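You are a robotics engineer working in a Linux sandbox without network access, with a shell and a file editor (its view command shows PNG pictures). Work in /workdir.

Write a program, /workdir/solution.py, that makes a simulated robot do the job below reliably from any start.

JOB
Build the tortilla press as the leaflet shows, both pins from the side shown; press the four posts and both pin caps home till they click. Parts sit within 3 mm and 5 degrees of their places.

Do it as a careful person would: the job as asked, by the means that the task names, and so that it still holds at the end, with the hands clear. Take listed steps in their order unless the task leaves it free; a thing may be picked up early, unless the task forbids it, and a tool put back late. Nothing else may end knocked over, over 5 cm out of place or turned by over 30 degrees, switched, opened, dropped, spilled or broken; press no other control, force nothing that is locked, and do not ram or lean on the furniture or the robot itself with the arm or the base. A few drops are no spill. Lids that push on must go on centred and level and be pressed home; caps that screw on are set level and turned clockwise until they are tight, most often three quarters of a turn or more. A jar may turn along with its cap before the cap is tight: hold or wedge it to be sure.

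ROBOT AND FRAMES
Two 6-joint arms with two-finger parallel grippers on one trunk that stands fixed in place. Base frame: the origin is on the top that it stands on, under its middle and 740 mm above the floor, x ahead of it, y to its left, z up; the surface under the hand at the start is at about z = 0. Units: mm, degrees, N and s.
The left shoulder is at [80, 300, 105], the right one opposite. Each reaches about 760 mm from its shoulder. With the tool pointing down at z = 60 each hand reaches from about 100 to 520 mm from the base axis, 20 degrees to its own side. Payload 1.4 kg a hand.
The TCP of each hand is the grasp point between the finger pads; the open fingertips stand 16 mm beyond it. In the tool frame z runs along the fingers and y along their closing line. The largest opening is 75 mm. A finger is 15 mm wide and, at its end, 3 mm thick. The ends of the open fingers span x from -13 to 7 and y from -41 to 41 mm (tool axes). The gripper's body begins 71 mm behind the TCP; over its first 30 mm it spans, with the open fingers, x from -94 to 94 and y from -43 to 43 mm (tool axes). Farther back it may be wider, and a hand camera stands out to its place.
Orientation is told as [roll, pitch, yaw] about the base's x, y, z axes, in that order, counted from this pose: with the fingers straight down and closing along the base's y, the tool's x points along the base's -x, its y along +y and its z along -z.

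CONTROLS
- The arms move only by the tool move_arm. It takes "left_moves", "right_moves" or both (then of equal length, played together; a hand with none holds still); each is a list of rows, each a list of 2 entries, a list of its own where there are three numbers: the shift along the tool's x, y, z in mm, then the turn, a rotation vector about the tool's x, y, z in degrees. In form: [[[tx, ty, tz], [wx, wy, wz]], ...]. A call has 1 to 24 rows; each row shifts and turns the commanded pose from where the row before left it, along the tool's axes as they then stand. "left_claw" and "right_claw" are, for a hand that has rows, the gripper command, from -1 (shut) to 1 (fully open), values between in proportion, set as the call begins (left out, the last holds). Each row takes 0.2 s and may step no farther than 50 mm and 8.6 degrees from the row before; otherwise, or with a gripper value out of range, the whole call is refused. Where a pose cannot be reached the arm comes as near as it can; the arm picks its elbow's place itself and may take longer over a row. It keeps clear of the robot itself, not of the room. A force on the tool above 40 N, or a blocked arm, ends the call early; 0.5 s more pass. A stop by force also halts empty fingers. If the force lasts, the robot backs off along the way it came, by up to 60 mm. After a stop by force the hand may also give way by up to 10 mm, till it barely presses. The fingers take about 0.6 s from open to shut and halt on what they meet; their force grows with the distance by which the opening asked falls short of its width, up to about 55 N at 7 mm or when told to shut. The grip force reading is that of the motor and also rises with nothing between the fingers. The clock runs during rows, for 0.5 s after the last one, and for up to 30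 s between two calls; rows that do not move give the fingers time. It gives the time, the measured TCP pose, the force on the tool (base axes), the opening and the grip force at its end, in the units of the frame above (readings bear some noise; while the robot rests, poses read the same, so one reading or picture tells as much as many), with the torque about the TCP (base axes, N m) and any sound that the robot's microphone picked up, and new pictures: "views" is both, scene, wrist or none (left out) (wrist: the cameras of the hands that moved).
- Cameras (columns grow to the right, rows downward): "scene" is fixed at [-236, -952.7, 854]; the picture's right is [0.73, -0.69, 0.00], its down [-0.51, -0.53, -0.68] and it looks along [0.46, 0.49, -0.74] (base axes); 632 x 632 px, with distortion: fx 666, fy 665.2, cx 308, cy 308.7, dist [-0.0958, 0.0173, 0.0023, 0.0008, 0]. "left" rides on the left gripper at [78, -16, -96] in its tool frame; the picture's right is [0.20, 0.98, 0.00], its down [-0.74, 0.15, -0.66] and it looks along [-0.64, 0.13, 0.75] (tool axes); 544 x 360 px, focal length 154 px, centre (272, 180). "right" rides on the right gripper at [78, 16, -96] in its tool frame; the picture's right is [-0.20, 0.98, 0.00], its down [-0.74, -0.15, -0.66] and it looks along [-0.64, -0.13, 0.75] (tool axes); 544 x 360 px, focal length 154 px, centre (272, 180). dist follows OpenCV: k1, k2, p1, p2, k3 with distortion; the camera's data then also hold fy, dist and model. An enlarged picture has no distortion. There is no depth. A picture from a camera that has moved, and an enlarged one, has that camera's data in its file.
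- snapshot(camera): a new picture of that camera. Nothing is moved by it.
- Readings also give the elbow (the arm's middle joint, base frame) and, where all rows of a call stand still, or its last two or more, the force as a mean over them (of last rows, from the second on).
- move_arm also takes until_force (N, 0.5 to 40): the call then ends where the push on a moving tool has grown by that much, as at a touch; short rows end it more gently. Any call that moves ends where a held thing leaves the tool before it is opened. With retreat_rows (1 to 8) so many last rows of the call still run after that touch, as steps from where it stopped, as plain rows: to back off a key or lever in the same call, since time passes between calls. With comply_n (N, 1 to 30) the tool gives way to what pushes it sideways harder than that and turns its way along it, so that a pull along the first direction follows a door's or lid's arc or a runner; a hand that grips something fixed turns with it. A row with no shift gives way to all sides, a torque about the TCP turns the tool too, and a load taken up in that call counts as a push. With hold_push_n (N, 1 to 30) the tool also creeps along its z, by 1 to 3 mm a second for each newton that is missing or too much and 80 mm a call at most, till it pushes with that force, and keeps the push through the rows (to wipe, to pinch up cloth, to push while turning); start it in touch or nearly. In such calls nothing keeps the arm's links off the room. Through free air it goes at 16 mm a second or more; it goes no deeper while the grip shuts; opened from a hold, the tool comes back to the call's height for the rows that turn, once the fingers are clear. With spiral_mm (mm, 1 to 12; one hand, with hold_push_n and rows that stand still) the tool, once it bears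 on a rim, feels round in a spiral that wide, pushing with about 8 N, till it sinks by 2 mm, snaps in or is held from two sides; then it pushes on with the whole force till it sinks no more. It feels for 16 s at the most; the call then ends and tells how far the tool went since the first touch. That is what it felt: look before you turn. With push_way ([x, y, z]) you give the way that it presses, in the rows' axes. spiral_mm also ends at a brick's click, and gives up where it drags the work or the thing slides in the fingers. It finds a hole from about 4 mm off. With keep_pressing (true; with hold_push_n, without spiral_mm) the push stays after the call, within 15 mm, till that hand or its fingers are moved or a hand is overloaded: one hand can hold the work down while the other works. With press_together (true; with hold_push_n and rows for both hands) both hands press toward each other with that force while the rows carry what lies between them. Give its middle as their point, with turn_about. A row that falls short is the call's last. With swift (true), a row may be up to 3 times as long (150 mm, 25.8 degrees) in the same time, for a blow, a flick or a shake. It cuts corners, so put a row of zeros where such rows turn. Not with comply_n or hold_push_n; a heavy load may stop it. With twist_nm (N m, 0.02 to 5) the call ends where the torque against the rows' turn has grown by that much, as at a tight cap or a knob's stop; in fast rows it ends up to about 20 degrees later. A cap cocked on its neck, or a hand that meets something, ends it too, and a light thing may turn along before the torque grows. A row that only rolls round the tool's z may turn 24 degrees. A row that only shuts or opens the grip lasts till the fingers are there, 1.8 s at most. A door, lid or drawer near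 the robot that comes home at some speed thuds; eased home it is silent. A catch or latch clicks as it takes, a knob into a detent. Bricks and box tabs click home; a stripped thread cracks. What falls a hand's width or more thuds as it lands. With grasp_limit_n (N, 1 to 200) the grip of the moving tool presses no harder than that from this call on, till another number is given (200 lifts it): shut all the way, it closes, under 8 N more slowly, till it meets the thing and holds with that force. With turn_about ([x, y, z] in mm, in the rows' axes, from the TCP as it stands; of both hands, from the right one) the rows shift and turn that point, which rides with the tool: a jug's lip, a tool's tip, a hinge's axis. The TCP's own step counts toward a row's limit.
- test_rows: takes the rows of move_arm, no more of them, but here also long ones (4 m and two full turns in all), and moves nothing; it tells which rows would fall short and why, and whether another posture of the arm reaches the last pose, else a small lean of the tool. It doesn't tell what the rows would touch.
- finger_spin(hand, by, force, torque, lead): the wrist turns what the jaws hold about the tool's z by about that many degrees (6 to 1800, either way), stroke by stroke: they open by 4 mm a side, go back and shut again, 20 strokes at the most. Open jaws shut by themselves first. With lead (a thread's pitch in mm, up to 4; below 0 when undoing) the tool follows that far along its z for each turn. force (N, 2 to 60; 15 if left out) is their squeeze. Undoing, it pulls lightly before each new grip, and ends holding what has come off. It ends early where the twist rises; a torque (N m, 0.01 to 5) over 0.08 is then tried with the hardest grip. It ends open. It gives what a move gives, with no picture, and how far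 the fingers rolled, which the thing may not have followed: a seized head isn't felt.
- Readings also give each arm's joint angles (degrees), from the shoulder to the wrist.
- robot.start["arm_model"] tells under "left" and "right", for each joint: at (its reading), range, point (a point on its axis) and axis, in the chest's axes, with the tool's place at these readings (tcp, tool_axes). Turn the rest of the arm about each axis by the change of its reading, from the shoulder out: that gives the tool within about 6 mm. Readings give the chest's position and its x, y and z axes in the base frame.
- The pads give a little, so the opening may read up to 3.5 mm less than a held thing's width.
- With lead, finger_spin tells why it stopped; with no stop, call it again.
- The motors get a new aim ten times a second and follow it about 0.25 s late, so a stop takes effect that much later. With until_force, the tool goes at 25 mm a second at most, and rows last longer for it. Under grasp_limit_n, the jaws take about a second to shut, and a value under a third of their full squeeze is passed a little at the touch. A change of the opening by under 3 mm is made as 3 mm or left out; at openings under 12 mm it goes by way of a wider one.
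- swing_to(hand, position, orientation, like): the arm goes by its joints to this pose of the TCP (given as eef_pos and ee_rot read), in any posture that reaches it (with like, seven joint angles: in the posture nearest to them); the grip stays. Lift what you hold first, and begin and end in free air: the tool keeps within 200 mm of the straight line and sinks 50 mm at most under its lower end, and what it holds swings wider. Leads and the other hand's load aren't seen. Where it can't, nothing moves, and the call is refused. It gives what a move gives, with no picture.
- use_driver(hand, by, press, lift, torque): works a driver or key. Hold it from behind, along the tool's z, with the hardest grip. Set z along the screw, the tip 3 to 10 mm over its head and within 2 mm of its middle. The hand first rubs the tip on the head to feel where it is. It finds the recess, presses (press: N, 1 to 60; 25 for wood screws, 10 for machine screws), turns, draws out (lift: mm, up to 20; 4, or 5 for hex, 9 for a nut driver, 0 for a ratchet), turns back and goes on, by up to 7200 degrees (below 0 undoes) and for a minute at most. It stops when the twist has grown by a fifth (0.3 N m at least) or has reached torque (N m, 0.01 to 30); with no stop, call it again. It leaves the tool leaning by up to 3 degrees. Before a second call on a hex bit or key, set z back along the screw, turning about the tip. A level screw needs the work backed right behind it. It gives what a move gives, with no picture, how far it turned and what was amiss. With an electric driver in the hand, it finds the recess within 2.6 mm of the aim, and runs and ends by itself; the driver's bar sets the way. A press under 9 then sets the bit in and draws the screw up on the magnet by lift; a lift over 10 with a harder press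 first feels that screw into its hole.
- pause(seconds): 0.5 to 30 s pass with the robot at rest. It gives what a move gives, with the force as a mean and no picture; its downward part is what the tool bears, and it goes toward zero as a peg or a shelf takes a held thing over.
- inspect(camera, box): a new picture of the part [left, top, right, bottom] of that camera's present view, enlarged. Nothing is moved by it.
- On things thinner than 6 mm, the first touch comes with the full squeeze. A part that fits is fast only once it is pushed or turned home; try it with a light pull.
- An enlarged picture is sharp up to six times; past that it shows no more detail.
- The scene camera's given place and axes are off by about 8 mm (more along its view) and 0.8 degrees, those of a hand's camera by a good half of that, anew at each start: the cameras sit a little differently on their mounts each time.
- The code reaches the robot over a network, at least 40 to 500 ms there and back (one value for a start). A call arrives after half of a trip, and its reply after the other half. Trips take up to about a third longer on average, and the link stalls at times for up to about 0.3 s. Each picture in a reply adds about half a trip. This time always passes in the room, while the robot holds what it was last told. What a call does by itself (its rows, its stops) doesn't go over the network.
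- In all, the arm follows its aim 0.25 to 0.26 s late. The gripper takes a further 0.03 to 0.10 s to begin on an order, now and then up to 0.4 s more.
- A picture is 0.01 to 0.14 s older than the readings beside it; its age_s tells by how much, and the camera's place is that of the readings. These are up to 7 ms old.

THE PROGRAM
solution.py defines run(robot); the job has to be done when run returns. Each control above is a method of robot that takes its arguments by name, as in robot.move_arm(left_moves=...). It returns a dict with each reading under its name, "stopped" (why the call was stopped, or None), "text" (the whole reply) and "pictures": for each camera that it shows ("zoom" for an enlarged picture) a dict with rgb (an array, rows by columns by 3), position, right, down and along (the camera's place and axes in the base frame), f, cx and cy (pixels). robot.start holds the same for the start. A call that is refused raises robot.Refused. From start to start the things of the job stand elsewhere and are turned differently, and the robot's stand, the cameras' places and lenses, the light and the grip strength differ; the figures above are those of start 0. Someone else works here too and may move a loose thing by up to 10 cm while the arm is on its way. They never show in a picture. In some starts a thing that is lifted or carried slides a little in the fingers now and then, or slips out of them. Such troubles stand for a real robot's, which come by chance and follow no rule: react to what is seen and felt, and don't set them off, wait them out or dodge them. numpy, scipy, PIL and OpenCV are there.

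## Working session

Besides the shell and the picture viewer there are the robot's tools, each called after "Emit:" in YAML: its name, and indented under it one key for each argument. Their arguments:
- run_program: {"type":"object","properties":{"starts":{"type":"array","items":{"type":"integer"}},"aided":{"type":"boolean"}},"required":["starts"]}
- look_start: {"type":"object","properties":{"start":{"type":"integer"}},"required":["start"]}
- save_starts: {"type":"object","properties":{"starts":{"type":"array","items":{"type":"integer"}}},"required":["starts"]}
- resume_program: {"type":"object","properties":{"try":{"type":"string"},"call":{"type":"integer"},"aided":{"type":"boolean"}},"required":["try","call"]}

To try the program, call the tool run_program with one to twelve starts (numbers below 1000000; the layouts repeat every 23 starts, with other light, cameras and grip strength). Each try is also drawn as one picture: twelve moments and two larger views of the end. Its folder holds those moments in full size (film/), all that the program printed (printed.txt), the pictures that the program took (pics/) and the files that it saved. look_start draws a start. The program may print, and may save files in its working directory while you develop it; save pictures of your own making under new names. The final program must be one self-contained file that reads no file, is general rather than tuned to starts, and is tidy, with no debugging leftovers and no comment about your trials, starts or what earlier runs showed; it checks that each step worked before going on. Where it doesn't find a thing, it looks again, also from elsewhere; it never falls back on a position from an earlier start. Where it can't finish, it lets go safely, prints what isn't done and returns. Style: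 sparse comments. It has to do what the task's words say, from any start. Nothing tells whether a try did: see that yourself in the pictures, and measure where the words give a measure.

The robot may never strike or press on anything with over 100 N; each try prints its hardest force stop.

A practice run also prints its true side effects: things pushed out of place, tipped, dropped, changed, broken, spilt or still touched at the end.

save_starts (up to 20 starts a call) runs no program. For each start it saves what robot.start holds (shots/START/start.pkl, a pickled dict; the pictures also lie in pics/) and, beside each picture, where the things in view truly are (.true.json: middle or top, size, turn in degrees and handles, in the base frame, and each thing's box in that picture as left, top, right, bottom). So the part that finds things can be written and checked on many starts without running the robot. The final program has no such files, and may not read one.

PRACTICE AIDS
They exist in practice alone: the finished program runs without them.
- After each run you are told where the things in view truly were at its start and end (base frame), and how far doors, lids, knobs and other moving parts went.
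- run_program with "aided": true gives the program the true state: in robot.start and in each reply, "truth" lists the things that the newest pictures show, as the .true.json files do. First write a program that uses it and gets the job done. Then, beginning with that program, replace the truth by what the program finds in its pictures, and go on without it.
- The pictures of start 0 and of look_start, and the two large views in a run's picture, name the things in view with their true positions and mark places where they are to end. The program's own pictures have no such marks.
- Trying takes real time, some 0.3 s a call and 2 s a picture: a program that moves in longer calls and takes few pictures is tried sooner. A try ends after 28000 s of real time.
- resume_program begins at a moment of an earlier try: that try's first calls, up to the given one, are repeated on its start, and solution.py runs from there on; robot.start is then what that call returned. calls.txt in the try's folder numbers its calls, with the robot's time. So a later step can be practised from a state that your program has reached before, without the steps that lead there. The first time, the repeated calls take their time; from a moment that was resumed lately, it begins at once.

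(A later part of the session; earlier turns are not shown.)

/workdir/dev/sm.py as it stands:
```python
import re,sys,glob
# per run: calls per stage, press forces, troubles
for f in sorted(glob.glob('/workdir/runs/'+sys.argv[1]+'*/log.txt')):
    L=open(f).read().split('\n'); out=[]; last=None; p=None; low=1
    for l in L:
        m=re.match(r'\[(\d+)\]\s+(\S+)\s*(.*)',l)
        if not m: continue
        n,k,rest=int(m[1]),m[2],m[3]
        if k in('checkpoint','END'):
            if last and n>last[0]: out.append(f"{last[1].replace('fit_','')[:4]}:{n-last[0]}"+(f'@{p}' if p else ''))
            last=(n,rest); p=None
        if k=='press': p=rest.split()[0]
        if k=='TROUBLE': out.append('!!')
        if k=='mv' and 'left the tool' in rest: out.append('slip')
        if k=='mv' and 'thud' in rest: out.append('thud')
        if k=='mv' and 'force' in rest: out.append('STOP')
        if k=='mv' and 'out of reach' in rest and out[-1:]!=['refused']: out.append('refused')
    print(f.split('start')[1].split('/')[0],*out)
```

Emit:
run_program:
  starts: [202,203,204,205,206,207,208,209,210,211,212,213]

```text
start 202: the program ran to its end; ended at 958 s after 597 calls; force stops 0; side effects: none; picture: runs/059_start202/film.png
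truly, at the start (base frame, mm): press base middle [337.0, -238.0, 14.0], turned -90.0 degrees; press lid middle [211.0, 1.0, 21.0], turned 41.0 degrees; press lever middle [450.0, 24.0, 25.0], turned 0.0 degrees; hinge pin middle [233.0, -554.0, 22.0], turned 0.0 degrees; hinge pin middle [288.0, -554.0, 22.0], turned 0.0 degrees; short post middle [136.0, -219.0, 8.0], turned -25.0 degrees; short post middle [361.0, -406.0, 8.0], turned 104.0 degrees; tall post middle [49.0, -442.0, 8.0], turned -35.0 degrees; tall post middle [445.0, -374.0, 8.0], turned 39.0 degrees; pin cap middle [341.0, -515.0, 17.0], turned 180.0 degrees; pin cap middle [341.0, -575.0, 17.0], turned 180.0 degrees; cactus jelly jar middle [320.0, 195.0, 41.0], turned -90.0 degrees; gift crate middle [347.0, 365.0, 20.0], turned -90.0 degrees; post rack middle [255.0, -395.0, 10.0], turned -90.0 degrees; tortilla press leaflet middle [606.0, -229.0, 133.0], turned -89.0 degrees; cactus jelly jar middle [210.0, 195.0, 41.0], turned -90.0 degrees
truly, at the end (base frame, mm): press base middle [336.0, -238.0, 14.0], turned -90.0 degrees; press lid middle [349.0, -237.0, 48.0], turned -90.0 degrees; press lever middle [347.0, -238.0, 94.0], turned -90.0 degrees; hinge pin middle [232.0, -239.0, 81.0], turned 0.0 degrees; hinge pin middle [436.0, -240.0, 56.0], turned 0.0 degrees; short post middle [436.0, -261.0, 42.0], turned 90.0 degrees; short post middle [436.0, -214.0, 42.0], turned 90.0 degrees; tall post middle [232.0, -261.0, 54.0], turned -90.0 degrees; tall post middle [232.0, -214.0, 54.0], turned 90.0 degrees; pin cap middle [436.0, -197.0, 56.0], turned -180.0 degrees; pin cap middle [232.0, -196.0, 81.0], turned 0.0 degrees; gift crate middle [347.0, 365.0, 20.0], turned -90.0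 degrees; post rack middle [255.0, -395.0, 10.0], turned -90.0 degrees; pin board middle [288.0, -549.0, 11.0], turned -90.0 degrees; cactus jelly jar middle [210.0, 195.0, 41.0], turned -90.0 degrees; cactus jelly jar middle [320.0, 195.0, 41.0], turned -90.0 degrees
The press is built.

start 203: the program ran to its end; ended at 919 s after 650 calls; force stops 0; side effects: none; picture: runs/059_start203/film.png
truly, at the start (base frame, mm): press base middle [340.0, -30.0, 14.0], turned -90.0 degrees; press lid middle [222.0, 167.0, 21.0], turned -96.0 degrees; press lever middle [451.0, 214.0, 25.0], turned 8.0 degrees; hinge pin middle [201.0, -354.0, 22.0], turned 6.0 degrees; hinge pin middle [256.0, -349.0, 22.0], turned 6.0 degrees; short post middle [410.0, -176.0, 8.0], turned -43.0 degrees; short post middle [340.0, -224.0, 8.0], turned 89.0 degrees; tall post middle [445.0, -346.0, 8.0], turned 1.0 degrees; tall post middle [138.0, -69.0, 8.0], turned 78.0 degrees; pin cap middle [304.0, -305.0, 17.0], turned -174.0 degrees; pin cap middle [310.0, -365.0, 17.0], turned -174.0 degrees; cactus jelly jar middle [320.0, 395.0, 41.0], turned -90.0 degrees; pin board middle [255.0, -345.0, 11.0], turned -84.0 degrees; post rack middle [255.0, -195.0, 10.0], turned -90.0 degrees; cactus jelly jar middle [210.0, 395.0, 41.0], turned -90.0 degrees; gift crate middle [347.0, 565.0, 20.0], turned -90.0 degrees
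truly, at the end (base frame, mm): press base middle [340.0, -30.0, 14.0], turned -90.0 degrees; press lid middle [352.0, -30.0, 48.0], turned -90.0 degrees; press lever middle [351.0, -30.0, 94.0], turned -90.0 degrees; hinge pin middle [236.0, -32.0, 81.0], turned -179.0 degrees; hinge pin middle [440.0, -33.0, 56.0], turned -180.0 degrees; short post middle [440.0, -7.0, 42.0], turned 90.0 degrees; short post middle [440.0, -54.0, 42.0], turned 90.0 degrees; tall post middle [236.0, -54.0, 54.0], turned -90.0 degrees; tall post middle [236.0, -6.0, 54.0], turned -90.0 degrees; pin cap middle [440.0, 10.0, 56.0], turned -180.0 degrees; pin cap middle [236.0, 11.0, 81.0], turned -179.0 degrees; cactus jelly jar middle [210.0, 395.0, 41.0], turned -90.0 degrees; cactus jelly jar middle [320.0, 395.0, 41.0], turned -90.0 degrees; gift crate middle [347.0, 565.0, 20.0], turned -90.0 degrees; pin board middle [256.0, -345.0, 11.0], turned -84.0 degrees; post rack middle [255.0, -195.0, 10.0], turned -90.0 degrees
The press is built.

start 204: the program ran to its end; ended at 802 s after 642 calls; force stops 0; side effects: none; picture: runs/059_start204/film.png
truly, at the start (base frame, mm): press base middle [328.0, -121.0, 14.0], turned -92.0 degrees; press lid middle [201.0, 89.0, 21.0], turned -103.0 degrees; press lever middle [410.0, 144.0, 25.0], turned -11.0 degrees; hinge pin middle [218.0, -439.0, 22.0], turned -5.0 degrees; hinge pin middle [273.0, -444.0, 22.0], turned -5.0 degrees; short post middle [485.0, -395.0, 8.0], turned -158.0 degrees; short post middle [124.0, -436.0, 8.0], turned 91.0 degrees; tall post middle [435.0, -270.0, 8.0], turned 133.0 degrees; tall post middle [102.0, -165.0, 8.0], turned 114.0 degrees; pin cap middle [329.0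, -410.0, 17.0], turned 175.0 degrees; pin cap middle [324.0, -469.0, 17.0], turned 175.0 degrees; cactus jelly jar middle [320.0, 295.0, 41.0], turned -90.0 degrees; pin board middle [273.0, -440.0, 11.0], turned -95.0 degrees; cactus jelly jar middle [210.0, 295.0, 41.0], turned -90.0 degrees; gift crate middle [347.0, 465.0, 20.0], turned -90.0 degrees; post rack middle [255.0, -295.0, 10.0], turned -90.0 degrees
truly, at the end (base frame, mm): press base middle [328.0, -120.0, 14.0], turned -93.0 degrees; press lid middle [340.0, -120.0, 48.0], turned -93.0 degrees; press lever middle [338.0, -120.0, 94.0], turned -93.0 degrees; hinge pin middle [224.0, -117.0, 81.0], turned 178.0 degrees; hinge pin middle [427.0, -126.0, 56.0], turned 178.0 degrees; short post middle [429.0, -101.0, 42.0], turned 88.0 degrees; short post middle [426.0, -148.0, 42.0], turned -92.0 degrees; tall post middle [225.0, -91.0, 54.0], turned -92.0 degrees; tall post middle [223.0, -139.0, 54.0], turned -92.0 degrees; pin cap middle [429.0, -83.0, 56.0], turned 178.0 degrees; pin cap middle [226.0, -74.0, 81.0], turned 178.0 degrees; pin board middle [275.0, -440.0, 11.0], turned -95.0 degrees; gift crate middle [347.0, 465.0, 20.0], turned -90.0 degrees; post rack middle [255.0, -295.0, 10.0], turned -90.0 degrees; cactus jelly jar middle [320.0, 295.0, 41.0], turned -90.0 degrees
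The press is built.

start 205: the program ran to its end; ended at 1187 s after 755 calls; force stops 0; side effects: none; picture: runs/059_start205/film.png
truly, at the start (base frame, mm): press base middle [300.0, 93.0, 14.0], turned 88.0 degrees; press lid middle [249.0, 313.0, 21.0], turned -105.0 degrees; press lever middle [557.0, 275.0, 25.0], turned -93.0 degrees; hinge pin middle [233.0, -260.0, 22.0], turned -3.0 degrees; hinge pin middle [288.0, -262.0, 22.0], turned -3.0 degrees; short post middle [415.0, -71.0, 8.0], turned 125.0 degrees; short post middle [127.0, -74.0, 8.0], turned 162.0 degrees; tall post middle [438.0, -284.0, 8.0], turned 159.0 degrees; tall post middle [32.0, -140.0, 8.0], turned 163.0 degrees; pin cap middle [342.0, -225.0, 17.0], turned 178.0 degrees; pin cap middle [340.0, -285.0, 17.0], turned 178.0 degrees; pin board middle [288.0, -258.0, 11.0], turned -92.0 degrees; cactus jelly jar middle [320.0, 495.0, 41.0], turned -90.0 degrees; post rack middle [255.0, -95.0, 10.0], turned -90.0 degrees; cactus jelly jar middle [210.0, 495.0, 41.0], turned -90.0 degrees; tortilla press leaflet middle [602.0, -84.0, 133.0], turned -89.0 degrees
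truly, at the end (base frame, mm): press base middle [301.0, 93.0, 14.0], turned 88.0 degrees; press lid middle [288.0, 92.0, 48.0], turned 88.0 degrees; press lever middle [291.0, 93.0, 95.0], turned 88.0 degrees; hinge pin middle [405.0, 92.0, 81.0], turned 178.0 degrees; hinge pin middle [202.0, 98.0, 56.0], turned 178.0 degrees; short post middle [200.0, 72.0, 42.0], turned 88.0 degrees; short post middle [202.0, 120.0, 42.0], turned 88.0 degrees; tall post middle [406.0, 113.0, 54.0], turned 88.0 degrees; tall post middle [404.0, 66.0, 54.0], turned -92.0 degrees; pin cap middle [200.0, 55.0, 56.0], turned -2.0 degrees; pin cap middle [404.0, 49.0, 81.0], turned -2.0 degrees; pin board middle [288.0, -258.0, 11.0], turned -93.0 degrees; cactus jelly jar middle [210.0, 495.0, 41.0], turned -90.0 degrees; post rack middle [255.0, -95.0, 10.0], turned -90.0 degrees
The press is built.

start 206: the program ran to its end; ended at 1105 s after 679 calls; force stops 0; side effects: none; picture: runs/059_start206/film.png
truly, at the start (base frame, mm): press base middle [334.0, 31.0, 14.0], turned -91.0 degrees; press lid middle [272.0, 244.0, 21.0], turned 98.0 degrees; press lever middle [425.0, 298.0, 25.0], turned -3.0 degrees; hinge pin middle [293.0, -299.0, 22.0], turned 0.0 degrees; hinge pin middle [348.0, -298.0, 22.0], turned 0.0 degrees; short post middle [392.0, -165.0, 8.0], turned 141.0 degrees; short post middle [117.0, -147.0, 8.0], turned 81.0 degrees; tall post middle [231.0, -351.0, 12.0], turned -128.0 degrees; tall post middle [147.0, 11.0, 8.0], turned -60.0 degrees; pin cap middle [400.0, -259.0, 17.0], turned -180.0 degrees; pin cap middle [401.0, -319.0, 17.0], turned -180.0 degrees; pin board middle [348.0, -294.0, 11.0], turned -90.0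 degrees; cactus jelly jar middle [320.0, 445.0, 41.0], turned -90.0 degrees; post rack middle [255.0, -145.0, 10.0], turned -90.0 degrees; cactus jelly jar middle [210.0, 445.0, 41.0], turned -90.0 degrees; tortilla press leaflet middle [602.0, 53.0, 133.0], turned -87.0 degrees
truly, at the end (base frame, mm): press base middle [333.0, 32.0, 14.0], turned -91.0 degrees; press lid middle [345.0, 31.0, 48.0], turned -91.0 degrees; press lever middle [343.0, 32.0, 94.0], turned -91.0 degrees; hinge pin middle [229.0, 31.0, 81.0], turned -1.0 degrees; hinge pin middle [433.0, 28.0, 56.0], turned -1.0 degrees; short post middle [433.0, 54.0, 42.0], turned -91.0 degrees; short post middle [432.0, 6.0, 42.0], turned -91.0 degrees; tall post middle [228.0, 10.0, 54.0], turned -91.0 degrees; tall post middle [229.0, 57.0, 54.0], turned 89.0 degrees; pin cap middle [433.0, 72.0, 56.0], turned 179.0 degrees; pin cap middle [230.0, 74.0, 81.0], turned 179.0 degrees; cactus jelly jar middle [210.0, 445.0, 41.0], turned -90.0 degrees; cactus jelly jar middle [320.0, 445.0, 41.0], turned -90.0 degrees; gift crate middle [347.0, 615.0, 20.0], turned -90.0 degrees; pin board middle [347.0, -294.0, 11.0], turned -90.0 degrees; post rack middle [255.0, -145.0, 10.0], turned -90.0 degrees
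Trouble: the tall post is not seen where it was expected.
The press is built.

start 207: the program ran to its end; ended at 837 s after 819 calls; force stops 0; side effects: none; picture: runs/059_start207/film.png
truly, at the start (base frame, mm): press base middle [289.0, -369.0, 14.0], turned -88.0 degrees; press lid middle [225.0, -131.0, 21.0], turned 58.0 degrees; press lever middle [389.0, -70.0, 25.0], turned -2.0 degrees; hinge pin middle [181.0, -699.0, 22.0], turned 0.0 degrees; hinge pin middle [236.0, -699.0, 22.0], turned 0.0 degrees; short post middle [398.0, -738.0, 8.0], turned 159.0 degrees; short post middle [102.0, -501.0, 8.0], turned -73.0 degrees; tall post middle [69.0, -693.0, 8.0], turned -45.0 degrees; tall post middle [402.0, -669.0, 8.0], turned -1.0 degrees; pin cap middle [288.0, -660.0, 17.0], turned -180.0 degrees; pin cap middle [288.0, -720.0, 17.0], turned -180.0 degrees; gift crate middle [297.0, 215.0, 20.0], turned -90.0 degrees; tortilla press leaflet middle [559.0, -427.0, 133.0], turned -89.0 degrees; cactus jelly jar middle [270.0, 45.0, 41.0], turned -90.0 degrees; post rack middle [205.0, -545.0, 10.0], turned -90.0 degrees; cactus jelly jar middle [160.0, 45.0, 41.0], turned -90.0 degrees
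truly, at the end (base frame, mm): press base middle [288.0, -368.0, 14.0], turned -88.0 degrees; press lid middle [301.0, -368.0, 48.0], turned -88.0 degrees; press lever middle [298.0, -368.0, 94.0], turned -88.0 degrees; hinge pin middle [184.0, -374.0, 81.0], turned 2.0 degrees; hinge pin middle [388.0, -367.0, 56.0], turned 3.0 degrees; short post middle [389.0, -388.0, 42.0], turned 93.0 degrees; short post middle [387.0, -341.0, 42.0], turned 92.0 degrees; tall post middle [185.0, -396.0, 54.0], turned 92.0 degrees; tall post middle [183.0, -348.0, 54.0], turned 92.0 degrees; pin cap middle [386.0, -324.0, 56.0], turned -177.0 degrees; pin cap middle [182.0, -331.0, 81.0], turned 2.0 degrees; post rack middle [205.0, -545.0, 10.0], turned -90.0 degrees; gift crate middle [297.0, 215.0, 20.0], turned -90.0 degrees; pin board middle [236.0, -695.0, 11.0], turned -90.0 degrees
The press is built.

start 208: the program ran to its end; ended at 980 s after 661 calls; force stops 0; side effects: none; picture: runs/059_start208/film.png
truly, at the start (base frame, mm): press base middle [345.0, -28.0, 14.0], turned -92.0 degrees; press lid middle [233.0, 165.0, 21.0], turned 87.0 degrees; press lever middle [350.0, 296.0, 25.0], turned 88.0 degrees; hinge pin middle [200.0, -365.0, 22.0], turned 11.0 degrees; hinge pin middle [253.0, -354.0, 22.0], turned 11.0 degrees; short post middle [157.0, -69.0, 8.0], turned -125.0 degrees; short post middle [440.0, -227.0, 8.0], turned 37.0 degrees; tall post middle [84.0, -74.0, 8.0], turned -108.0 degrees; tall post middle [410.0, -376.0, 8.0], turned 179.0 degrees; pin cap middle [297.0, -305.0, 17.0], turned -169.0 degrees; pin cap middle [309.0, -364.0, 17.0], turned -169.0 degrees; cactus jelly jar middle [320.0, 395.0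, 41.0], turned -90.0 degrees; pin board middle [252.0, -350.0, 11.0], turned -79.0 degrees; post rack middle [255.0, -195.0, 10.0], turned -90.0 degrees; cactus jelly jar middle [210.0, 395.0, 41.0], turned -90.0 degrees; tortilla press leaflet middle [601.0, -72.0, 133.0], turned -88.0 degrees
truly, at the end (base frame, mm): press base middle [345.0, -28.0, 14.0], turned -92.0 degrees; press lid middle [357.0, -28.0, 48.0], turned -92.0 degrees; press lever middle [355.0, -28.0, 94.0], turned -92.0 degrees; hinge pin middle [241.0, -27.0, 81.0], turned 178.0 degrees; hinge pin middle [445.0, -34.0, 56.0], turned 178.0 degrees; short post middle [446.0, -8.0, 42.0], turned 88.0 degrees; short post middle [444.0, -56.0, 42.0], turned -92.0 degrees; tall post middle [242.0, -1.0, 54.0], turned 88.0 degrees; tall post middle [240.0, -48.0, 54.0], turned -92.0 degrees; pin cap middle [447.0, 9.0, 56.0], turned 178.0 degrees; pin cap middle [243.0, 16.0, 81.0], turned 178.0 degrees; cactus jelly jar middle [210.0, 395.0, 41.0], turned -90.0 degrees; cactus jelly jar middle [320.0, 395.0, 41.0], turned -90.0 degrees; gift crate middle [347.0, 565.0, 20.0], turned -90.0 degrees; pin board middle [253.0, -350.0, 11.0], turned -78.0 degrees; post rack middle [255.0, -195.0, 10.0], turned -90.0 degrees
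The press is built.

start 209: the program ran to its end; ended at 814 s after 607 calls; force stops 0; side effects: none; picture: runs/059_start209/film.png
truly, at the start (base frame, mm): press base middle [346.0, -217.0, 14.0], turned -91.0 degrees; press lid middle [221.0, 40.0, 21.0], turned -82.0 degrees; press lever middle [384.0, 34.0, 25.0], turned -1.0 degrees; hinge pin middle [245.0, -544.0, 22.0], turned -6.0 degrees; hinge pin middle [300.0, -549.0, 22.0], turned -6.0 degrees; short post middle [70.0, -591.0, 8.0], turned -46.0 degrees; short post middle [475.0, -356.0, 8.0], turned 54.0 degrees; tall post middle [385.0, -374.0, 8.0], turned 171.0 degrees; tall post middle [461.0, -478.0, 8.0], turned 131.0 degrees; pin cap middle [356.0, -516.0, 17.0], turned 174.0 degrees; pin cap middle [350.0, -576.0, 17.0], turned 174.0 degrees; cactus jelly jar middle [320.0, 195.0, 41.0], turned -90.0 degrees; gift crate middle [347.0, 365.0, 20.0], turned -90.0 degrees; pin board middle [300.0, -545.0, 11.0], turned -96.0 degrees; post rack middle [255.0, -395.0, 10.0], turned -90.0 degrees; cactus jelly jar middle [210.0, 195.0, 41.0], turned -90.0 degrees
truly, at the end (base frame, mm): press base middle [346.0, -216.0, 14.0], turned -91.0 degrees; press lid middle [358.0, -216.0, 48.0], turned -91.0 degrees; press lever middle [356.0, -216.0, 95.0], turned -91.0 degrees; hinge pin middle [242.0, -217.0, 81.0], turned 0.0 degrees; hinge pin middle [445.0, -219.0, 56.0], turned 0.0 degrees; short post middle [445.0, -241.0, 42.0], turned -91.0 degrees; short post middle [446.0, -194.0, 42.0], turned -91.0 degrees; tall post middle [242.0, -191.0, 54.0], turned -90.0 degrees; tall post middle [241.0, -239.0, 54.0], turned -90.0 degrees; pin cap middle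 [446.0, -176.0, 56.0], turned 180.0 degrees; pin cap middle [242.0, -174.0, 81.0], turned 180.0 degrees; post rack middle [255.0, -395.0, 10.0], turned -90.0 degrees; pin board middle [300.0, -545.0, 11.0], turned -96.0 degrees; gift crate middle [347.0, 365.0, 20.0], turned -90.0 degrees; cactus jelly jar middle [210.0, 195.0, 41.0], turned -90.0 degrees; cactus jelly jar middle [320.0, 195.0, 41.0], turned -90.0 degrees
The press is built.

start 210: the program ran to its end; ended at 1168 s after 691 calls; force stops 0; side effects: none; picture: runs/059_start210/film.png
truly, at the start (base frame, mm): press base middle [345.0, 71.0, 14.0], turned -93.0 degrees; press lid middle [271.0, 305.0, 21.0], turned 48.0 degrees; press lever middle [449.0, 351.0, 25.0], turned 8.0 degrees; hinge pin middle [315.0, -247.0, 22.0], turned -11.0 degrees; hinge pin middle [369.0, -258.0, 22.0], turned -11.0 degrees; short post middle [134.0, -226.0, 8.0], turned 86.0 degrees; short post middle [157.0, -29.0, 8.0], turned 176.0 degrees; tall post middle [113.0, -94.0, 8.0], turned 174.0 degrees; tall post middle [148.0, 30.0, 8.0], turned -12.0 degrees; pin cap middle [428.0, -230.0, 17.0], turned 169.0 degrees; pin cap middle [416.0, -289.0, 17.0], turned 169.0 degrees; pin board middle [369.0, -254.0, 11.0], turned -101.0 degrees; cactus jelly jar middle [320.0, 495.0, 41.0], turned -90.0 degrees; post rack middle [255.0, -95.0, 10.0], turned -90.0 degrees; cactus jelly jar middle [210.0, 495.0, 41.0], turned -90.0 degrees; tortilla press leaflet middle [605.0, 22.0, 133.0], turned -92.0 degrees
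truly, at the end (base frame, mm): press base middle [344.0, 73.0, 14.0], turned -93.0 degrees; press lid middle [357.0, 71.0, 48.0], turned -93.0 degrees; press lever middle [355.0, 73.0, 94.0], turned -93.0 degrees; hinge pin middle [444.0, 66.0, 56.0], turned 178.0 degrees; hinge pin middle [241.0, 76.0, 81.0], turned -3.0 degrees; short post middle [443.0, 44.0, 42.0], turned 87.0 degrees; short post middle [445.0, 91.0, 42.0], turned -93.0 degrees; tall post middle [239.0, 55.0, 54.0], turned -93.0 degrees; tall post middle [242.0, 102.0, 54.0], turned -93.0 degrees; pin cap middle [446.0, 109.0, 56.0], turned 178.0 degrees; pin cap middle [243.0, 120.0, 81.0], turned 177.0 degrees; cactus jelly jar middle [210.0, 495.0, 41.0], turned -90.0 degrees; pin board middle [369.0, -254.0, 11.0], turned -101.0 degrees; cactus jelly jar middle [320.0, 495.0, 41.0], turned -90.0 degrees; gift crate middle [347.0, 665.0, 20.0], turned -90.0 degrees
The press is built.

start 211: the program ran to its end; ended at 1272 s after 733 calls; force stops 0; side effects: none; picture: runs/059_start211/film.png
truly, at the start (base frame, mm): press base middle [340.0, 70.0, 14.0], turned -90.0 degrees; press lid middle [307.0, 336.0, 21.0], turned 15.0 degrees; press lever middle [466.0, 318.0, 25.0], turned -1.0 degrees; hinge pin middle [239.0, -266.0, 22.0], turned 0.0 degrees; hinge pin middle [294.0, -266.0, 22.0], turned 0.0 degrees; short post middle [423.0, -159.0, 8.0], turned -117.0 degrees; short post middle [125.0, -147.0, 8.0], turned 108.0 degrees; tall post middle [136.0, 21.0, 8.0], turned -161.0 degrees; tall post middle [389.0, -65.0, 8.0], turned -156.0 degrees; pin cap middle [346.0, -227.0, 17.0], turned -180.0 degrees; pin cap middle [346.0, -287.0,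 17.0], turned -180.0 degrees; pin board middle [293.0, -262.0, 11.0], turned -90.0 degrees; cactus jelly jar middle [320.0, 495.0, 41.0], turned -90.0 degrees; post rack middle [255.0, -95.0, 10.0], turned -90.0 degrees; cactus jelly jar middle [210.0, 495.0, 41.0], turned -90.0 degrees; tortilla press leaflet middle [599.0, 78.0, 133.0], turned -90.0 degrees
truly, at the end (base frame, mm): press base middle [340.0, 70.0, 14.0], turned -90.0 degrees; press lid middle [352.0, 70.0, 48.0], turned -90.0 degrees; press lever middle [350.0, 70.0, 94.0], turned -90.0 degrees; hinge pin middle [236.0, 68.0, 81.0], turned 0.0 degrees; hinge pin middle [439.0, 67.0, 56.0], turned 180.0 degrees; short post middle [440.0, 93.0, 42.0], turned 90.0 degrees; short post middle [440.0, 46.0, 42.0], turned -90.0 degrees; tall post middle [236.0, 47.0, 54.0], turned 90.0 degrees; tall post middle [236.0, 94.0, 54.0], turned 90.0 degrees; pin cap middle [440.0, 111.0, 56.0], turned 180.0 degrees; pin cap middle [236.0, 111.0, 81.0], turned 180.0 degrees; cactus jelly jar middle [210.0, 495.0, 41.0], turned -90.0 degrees; cactus jelly jar middle [320.0, 495.0, 41.0], turned -90.0 degrees; gift crate middle [347.0, 665.0, 20.0], turned -90.0 degrees; pin board middle [293.0, -262.0, 11.0], turned -90.0 degrees
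Trouble: the left hand was stopped on its way.
The press is built.

start 212: the program ran to its end; ended at 1003 s after 716 calls; force stops 0; side effects: none; picture: runs/059_start212/film.png
truly, at the start (base frame, mm): press base middle [359.0, 68.0, 14.0], turned -91.0 degrees; press lid middle [251.0, 283.0, 21.0], turned 99.0 degrees; press lever middle [456.0, 343.0, 25.0], turned 9.0 degrees; hinge pin middle [223.0, -242.0, 22.0], turned -6.0 degrees; hinge pin middle [278.0, -247.0, 22.0], turned -6.0 degrees; short post middle [130.0, -203.0, 8.0], turned 36.0 degrees; short post middle [435.0, -125.0, 8.0], turned -163.0 degrees; tall post middle [123.0, 84.0, 8.0], turned -141.0 degrees; tall post middle [107.0, -52.0, 8.0], turned 117.0 degrees; pin cap middle [334.0, -214.0, 17.0], turned 174.0 degrees; pin cap middle [328.0, -274.0, 17.0], turned 174.0 degrees; pin board middle [278.0, -243.0, 11.0], turned -96.0 degrees; cactus jelly jar middle [320.0, 495.0, 41.0], turned -90.0 degrees; post rack middle [255.0, -95.0, 10.0], turned -90.0 degrees; cactus jelly jar middle [210.0, 495.0, 41.0], turned -90.0 degrees; tortilla press leaflet middle [604.0, 40.0, 133.0], turned -90.0 degrees
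truly, at the end (base frame, mm): press base middle [358.0, 67.0, 14.0], turned -91.0 degrees; press lid middle [370.0, 67.0, 48.0], turned -91.0 degrees; press lever middle [368.0, 67.0, 94.0], turned -91.0 degrees; hinge pin middle [254.0, 67.0, 81.0], turned -1.0 degrees; hinge pin middle [458.0, 63.0, 56.0], turned 179.0 degrees; short post middle [457.0, 41.0, 42.0], turned 89.0 degrees; short post middle [458.0, 89.0, 42.0], turned 89.0 degrees; tall post middle [254.0, 93.0, 54.0], turned 89.0 degrees; tall post middle [253.0, 45.0, 54.0], turned -91.0 degrees; pin cap middle [459.0, 106.0, 56.0], turned 179.0 degrees; pin cap middle [255.0, 110.0, 81.0], turned 179.0 degrees; pin board middle [278.0, -243.0, 11.0], turned -96.0 degrees; cactus jelly jar middle [210.0, 495.0, 41.0], turned -90.0 degrees; cactus jelly jar middle [320.0, 495.0, 41.0], turned -90.0 degrees; post rack middle [255.0, -95.0, 10.0], turned -90.0 degrees
The press is built.

start 213: the program ran to its end; ended at 868 s after 613 calls; force stops 0; side effects: none; picture: runs/059_start213/film.png
truly, at the start (base frame, mm): press base middle [358.0, -328.0, 14.0], turned -92.0 degrees; press lid middle [189.0, -80.0, 21.0], turned -98.0 degrees; press lever middle [417.0, -81.0, 25.0], turned -7.0 degrees; hinge pin middle [221.0, -656.0, 22.0], turned 2.0 degrees; hinge pin middle [276.0, -654.0, 22.0], turned 2.0 degrees; short post middle [390.0, -463.0, 8.0], turned -38.0 degrees; short post middle [57.0, -504.0, 8.0], turned -103.0 degrees; tall post middle [452.0, -659.0, 8.0], turned -51.0 degrees; tall post middle [382.0, -532.0, 8.0], turned -151.0 degrees; pin cap middle [328.0, -613.0, 17.0], turned -178.0 degrees; pin cap middle [330.0, -673.0, 17.0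], turned -178.0 degrees; gift crate middle [347.0, 265.0, 20.0], turned -90.0 degrees; pin board middle [276.0, -650.0, 11.0], turned -88.0 degrees; cactus jelly jar middle [320.0, 95.0, 41.0], turned -90.0 degrees; post rack middle [255.0, -495.0, 10.0], turned -90.0 degrees; cactus jelly jar middle [210.0, 95.0, 41.0], turned -90.0 degrees
truly, at the end (base frame, mm): press base middle [358.0, -327.0, 14.0], turned -93.0 degrees; press lid middle [371.0, -329.0, 48.0], turned -93.0 degrees; press lever middle [369.0, -327.0, 94.0], turned -93.0 degrees; hinge pin middle [254.0, -323.0, 81.0], turned -2.0 degrees; hinge pin middle [458.0, -334.0, 56.0], turned -4.0 degrees; short post middle [459.0, -308.0, 42.0], turned 87.0 degrees; short post middle [457.0, -356.0, 42.0], turned 87.0 degrees; tall post middle [253.0, -345.0, 54.0], turned 87.0 degrees; tall post middle [256.0, -297.0, 54.0], turned 87.0 degrees; pin cap middle [461.0, -291.0, 56.0], turned 176.0 degrees; pin cap middle [256.0, -280.0, 81.0], turned 178.0 degrees; post rack middle [255.0, -495.0, 10.0], turned -90.0 degrees; pin board middle [277.0, -650.0, 11.0], turned -87.0 degrees; gift crate middle [347.0, 265.0, 20.0], turned -90.0 degrees; cactus jelly jar middle [210.0, 95.0, 41.0], turned -90.0 degrees; tortilla press leaflet middle [605.0, -379.0, 133.0], turned -90.0 degrees
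Trouble: the lever is not seen where it was expected.
The press is built.
```

```bash
cd /workdir; cp -r src dev/src_059; python3 dev/q11.py 059 | cut -c1-200; grep -n -B8 -A3 "TROUBLE" runs/059_start211/log.txt | cut -c1-420; grep -h "TROUBLE" runs/059_start2*/log.txt | cut -c1-250; python3 dev/sm.py 059 | tail -30 | cut -c1-200
```

```text
202 18 true 3 missed [] unmatched []
203 19 true 3 missed [('jar', [210.0, 395.0]), ('crate', [347.0, 565.0])] unmatched []
204 20 true 2 missed [('crate', [347.0, 465.0])] unmatched [('jar', array([209, 300]))]
205 21 true 2 missed [] unmatched [('crate', array([421, 673]))]
206 22 true 2 missed [] unmatched [('crate', array([329, 618]))]
207 0 true 3 missed [] unmatched []
208 1 true 2 missed [] unmatched []
209 2 true 3 missed [('crate', [347.0, 365.0])] unmatched []
210 3 true 2 missed [] unmatched []
211 4 true 2 missed [] unmatched [('crate', array([341, 671]))]
212 5 true 3 missed [('jar', [320.0, 495.0]), ('jar', [210.0, 495.0]), ('crate', [347.0, 665.0])] unmatched [('crate', array([368, 687])), ('jar', array([342, 518])), ('jar', array([231, 517]))]
213 6 true 3 missed [] unmatched []

jar 0.91 0.46 13 hand 207 [169.  36.]
jar 0.85 1.0 111 scene 204 [209. 300.]
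jar 0.85 0.46 8 scene 211 [203. 498.]
jar 0.85 1.0 32 scene 212 [342. 518.]
jar 0.84 1.0 30 scene 212 [231. 517.]
295-[319]    mv l 24 t 571.7 [346.0, 101.8, 112.7] F [4.8, -0.5, 0.5] gap 45.3 {'left_claw': 0.2}  
296-[320]    mv l 3 t 573.3 [354.2, 103.3, 87.2] F [-0.5, 0.1, 1.9] gap 45.3 {'left_claw': 0.2}  
297-[321] obs l ['1.88 0.94 0.94 base'] base: [-1.4  0.7 -2.4  0.7 -0.1  0.2] tall post: [ 1.5 -2.7 -0.2 -0.5  0.2  0.1]
298-[323]    mv l 4 t 576.8 [352.6, 102.4, 63.4] F [-0.7, 0.6, 1.7] gap 45.3   
299-[324]    mv l 4 t 578.7 [352.4, 103.1, 45.3] F [-1.0, -0.4, 1.1] gap 45.3   
300-[325]    mv l 2 t 580.3 [352.1, 102.7, 45.2] F [-3.1, -0.3, 1.1] gap 31.2 {'left_claw': -1.0}  
301-[326]    mv l 5 t 582.4 [352.3, 103.0, 80.8] F [0.8, -0.7, -2.2] gap 31.2   
302-[328]    mv l 24 t 584.8 [328.5, 120.9, 148.5] F [0.7, -0.5, -1.4] gap 0.0  stopped in row 3 (left hand): the held thing left the tool; the commanded pose is now the measured one ['stopped in row 3 (left hand): the held thing left the tool; the commanded pose is now the measured one']
303:[328] TROUBLE the left hand was stopped on its way ['attempt:2551', 'g:2752', 'fit_post:2169', 'fetch:2157', 'put_down:2046', 'travel:1205']
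304-[329]    mv l 5 t 586.8 [328.9, 119.7, 193.2] F [-4.4, 0.9, -1.7] gap 0.0   
305-[331]    mv l 12 t 590.9 [193.1, 490.2, 191.0] F [0.4, 0.9, 0.4] gap 0.0   
306-[340]   sight tall post 1.04 0.49 1 [344.  97.  35.]
[168] TROUBLE the tall post is not seen where it was expected ['attempt:2551', 'g:2752', 'fit_post:2169', 'fetch:2153', 'pick:2031', 'check_grip:1938']
[328] TROUBLE the left hand was stopped on its way ['attempt:2551', 'g:2752', 'fit_post:2169', 'fetch:2157', 'put_down:2046', 'travel:1205']
[428] TROUBLE the lever is not seen where it was expected ['attempt:2551', 'g:2752', 'lay:2305', 'fetch:2153', 'pick:2011', 'observe2:2636', 'observe:1072']
202 post:46@10 post:63@14 post:42@14 post:71@18 lay:34 pin:44 cap:64@18 revi:9 lay:43 pin:38 cap:78@18 revi:9 lay:2
203 post:47@22 post:63@14 post:72@18 post:44@18 lay:38 pin:47 cap:65@18 revi:9 lay:39 pin:43 cap:69@22 revi:9 lay:2
204 post:78@26 post:53@10 post:56@18 post:70@14 lay:36 pin:40 cap:60@18 revi:9 lay:38 pin:43 cap:65@30 revi:9 lay:2
205 post:47@14 post:58@18 post:104@22 post:69@26 lay:56 pin:64 cap:72@22 revi:9 lay:54 pin:59 cap:69@34 revi:10 lay:2
206 post:42@10 post:71@10 slip !! post:23 post:49@18 post:53@14 lay:85 pin:45 cap:70@18 revi:9 lay:40 pin:45 cap:94@26 revi:10 lay:2
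207 post:117@18 post:76@26 post:48@22 post:46@18 lay:35 pin:39 cap:82@34 revi:10 lay:36 pin:45 cap:216@14 revi:10 lay:2
208 post:54@22 post:45@10 post:50@14 post:58@14 lay:63 pin:41 cap:63@22 revi:9 lay:67 pin:46 cap:66@30 revi:9 lay:2
209 post:42@18 post:54@22 post:64@18 post:60@18 lay:32 pin:40 cap:68@22 revi:9 lay:33 pin:38 cap:68@18 revi:9 lay:2
210 post:79@14 post:95@26 post:56@14 post:64@22 lay:60 pin:42 cap:69@18 revi:10 lay:33 pin:47 cap:67@34 revi:10 lay:2
211 post:71@14 post:56@18 post:69@10 slip !! post:74 post:47@22 lay:58 pin:36 cap:72@18 revi:9 lay:35 pin:39 cap:78@30 revi:9 lay:2
212 post:66@14 post:71@14 post:49@10 post:55@10 lay:51 pin:42 cap:75@34 revi:10 lay:38 pin:38 cap:67@14 revi:10 lay:2
213 post:46@26 post:62@14 post:63@14 post:46@14 lay:36 pin:41 cap:63@18 revi:10 !! lay:10 lay:36 pin:41 cap:89@30 revi:10 lay:2
```

```bash
cd /workdir; python3 dev/mk.py; cp solution.py dev/final_060.py; head -32 solution.py; grep -n "#\|log(\|print(\|open(\|truth\|pickle\|import " solution.py; grep -n '"""' solution.py | cut -c1-150 | sed -n 1,60p; python3 -m pyflakes solution.py 2>&1 | head
```

```text
unused: []
2556 lines; {100: 222, 120: 0, 130: 0, 140: 0, 150: 0}
"""Builds the tortilla press: posts, lid, pin, cap, lever, pin, cap.

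Edge models of the parts are fitted to the pictures. The fits also correct the arms' readings, a planner
chooses hands, grasps and regrasps, and every step is checked by sight, grip or click, and repeated if need be.
Poses are 4 x 4 matrices; units are mm, degrees and N.
"""
import re
from collections import Counter, namedtuple
from copy import copy
from functools import lru_cache
from itertools import product

import cv2
import numpy as np
from scipy.spatial import ConvexHull
from scipy.spatial.transform import Rotation

X, Y, Z = np.eye(3)
DOWN = np.diag([-1.0, 1.0, -1.0])


def unit(v):
    v = np.asarray(v, float)
    return v / max(np.linalg.norm(v), 1e-12)


def rot(vec_deg):
    return cv2.Rodrigues(np.radians(np.asarray(vec_deg, float)))[0]


def rotvec(R):
    return Rotation.from_matrix(R).as_rotvec(degrees=True)
7:import re
8:from collections import Counter, namedtuple
9:from copy import copy
10:from functools import lru_cache
11:from itertools import product
13:import cv2
14:import numpy as np
15:from scipy.spatial import ConvexHull
16:from scipy.spatial.transform import Rotation
239:# Every part has the axes that it has in the built press: x from the red marks to the hinge, z up.
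577:    # Outlines may all look a little too wide or too narrow, which must not be taken for distance.
1289:# A spot is a dark place that tells a part's ends apart: its point, two lighter points beside it, and its normal.
1353:        self.tones = np.log(cv2.GaussianBlur(view.rgb.astype(np.float32), (0, 0), 1.0) + 12)
1404:            # 1: the right colour, 0: hidden, -1: another colour
1622:        # The wooden things are much alike, so the best sightings among them are taken first.
2545:                print(f"Trouble: {error}.")
2556:    print("Not done: " + ", ".join(step[0] for step in steps) + "." if steps else "The press is built.")
1:"""Builds the tortilla press: posts, lid, pin, cap, lever, pin, cap.
6:"""
72:    """Closed-form kinematics; joints are swing, shoulder, elbow, pitch, side tilt and roll."""
90:        """Takes one pose or many; one that is too far gives an elbow below its range."""
124:    """Edges to be seen, and convex solids that hide things and stand in the way."""
353:    """The gripper as balls (x, y, z, radius); those of the fingertips come first."""
371:    """A picture, taken by a camera that sits at mount on its carrier."""
417:        """Points, directions and weights of the thing's edges that show, or would if nothing cut them off."""
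430:        """A copy that lacks the edges which an earlier view from about the same place has too."""
447:        """For each direction, how many half pixels every pixel is from an edge that runs that way."""
464:        """How well the sampled edges meet the picture's, for each of many poses."""
477:        """Offsets and strengths of the edges met along each normal."""
513:    """The best pose of the thing within the spreads, each a frame and six deviations in it."""
545:    """Holds b where it now is on a (None: in the room), within six deviations in the frame F."""
585:    """Moves the free things till their edges meet the pictures'; gives each sight's share met and sample count."""
616:    """The share of edges met among those that fix a thing along its length; of a slender one, also at either end."""
635:    """A step went wrong and may be tried again."""
639:    """Moves a hand in true poses; a filter learns from the pictures how these differ from the readings."""
681:        """Fixed offsets, passing ones, and the sag under the arm's weight."""
710:        """Takes in the hand's pose as just fitted."""
726:        """Shoulder, elbow, the knee of the forearm, wrist, and the wrist's last motor."""
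733:        """Gripper and limbs as balls in the room."""
755:        """What the robot says to a way through these joint angles; nothing moves."""
761:        """The other arm counts only once it is parked."""
766:        """Runs through poses given as they are read."""
777:        """The commanded pose is not told; in free air the readings scatter about it."""
791:        """The angles to ask of the soft joints to hold a pose while a point of the hand pushes with a force."""
817:        """Always comes in from the same side, so that the lag of the joints repeats and is made up for."""
833:        """Goes to a pose given as it is read, circling by two sideways offsets that fade at the end."""
852:        """A stop by force halts the fingers too, so the order is then given again."""
859:    """The tool's pose moved as straight up as it can be without its fingers closing in on what is between them."""
864:    """Fractions of a way that is so many full steps long, starting and ending gently."""
889:    """A thing that rests on the table or on its parent, with the doubt about its pose (room axes)."""
917:    """The robot, what it knows of the table, and how it looks and gets about."""
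954:        """Each hand holds its pose and pushes at its point along its direction; true if the robot does so."""
969:        """Pushes harder and harder, then lets off; true if something clicked."""
984:        """Gives a thing a new pose and takes along what lies on it."""
998:        """eye is an arm, or None for the scene camera."""
1006:        """The box round some points in a camera's plain picture, that picture's size, and its pixels per mm."""
1024:        """One picture of some points, put together from enlarged ones, with about so many pixels per mm."""
1043:        """A further view with its camera fitted to the thing, or None if it shows too little of that."""
1053:        """Refines the poses of a hand, of resting things (tied to the first) and, given play, of what it holds."""
1079:        """Fits all poses with so many times the usual doubt; what strays far has to fit the better for it."""
1115:        """How far each ball is from the table and the things on it."""
1126:        """How far a part can go before it touches something."""
1131:        """The clearance of each ball of the arm as a multiple of what it should have."""
1166:        """A way by the joints that keeps clear of everything known, or None."""
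1186:        """Lifts an empty hand till its fingers could shut on nothing."""
1193:        """Goes to a pose or to joint angles."""
1210:        """Sends an arm to wait; the other one goes first if it bars the way."""
1219:        """Chooses for each arm a place to wait where it hides few of the points from the scene camera."""
1234:        """Has a hand's camera look at a point in about one of the ways; it may have to show a thing's points."""
1257:        """Finds where the hand's camera truly sits from the outline of the fingers."""
1327:    """Points that show a thing's own colour from every side."""
1337:    """The height of the top that a small part would lie on at each point."""
1349:    """Finds things in one view by their colour and their edges."""
1377:        """The pixels that are taken by the robot and by known things that rise above a level or have that colour."""
1390:        """The likeliest poses among all places, turns and ways to rest; near where it fell a part may lean."""
1449:        """How well the picture bears a thing out, what share of it can be seen, and how dark its spots are."""
1484:        """Whether the place of a known thing is in plain sight and the thing is not there."""
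python3.13: No module named pyflakes
```

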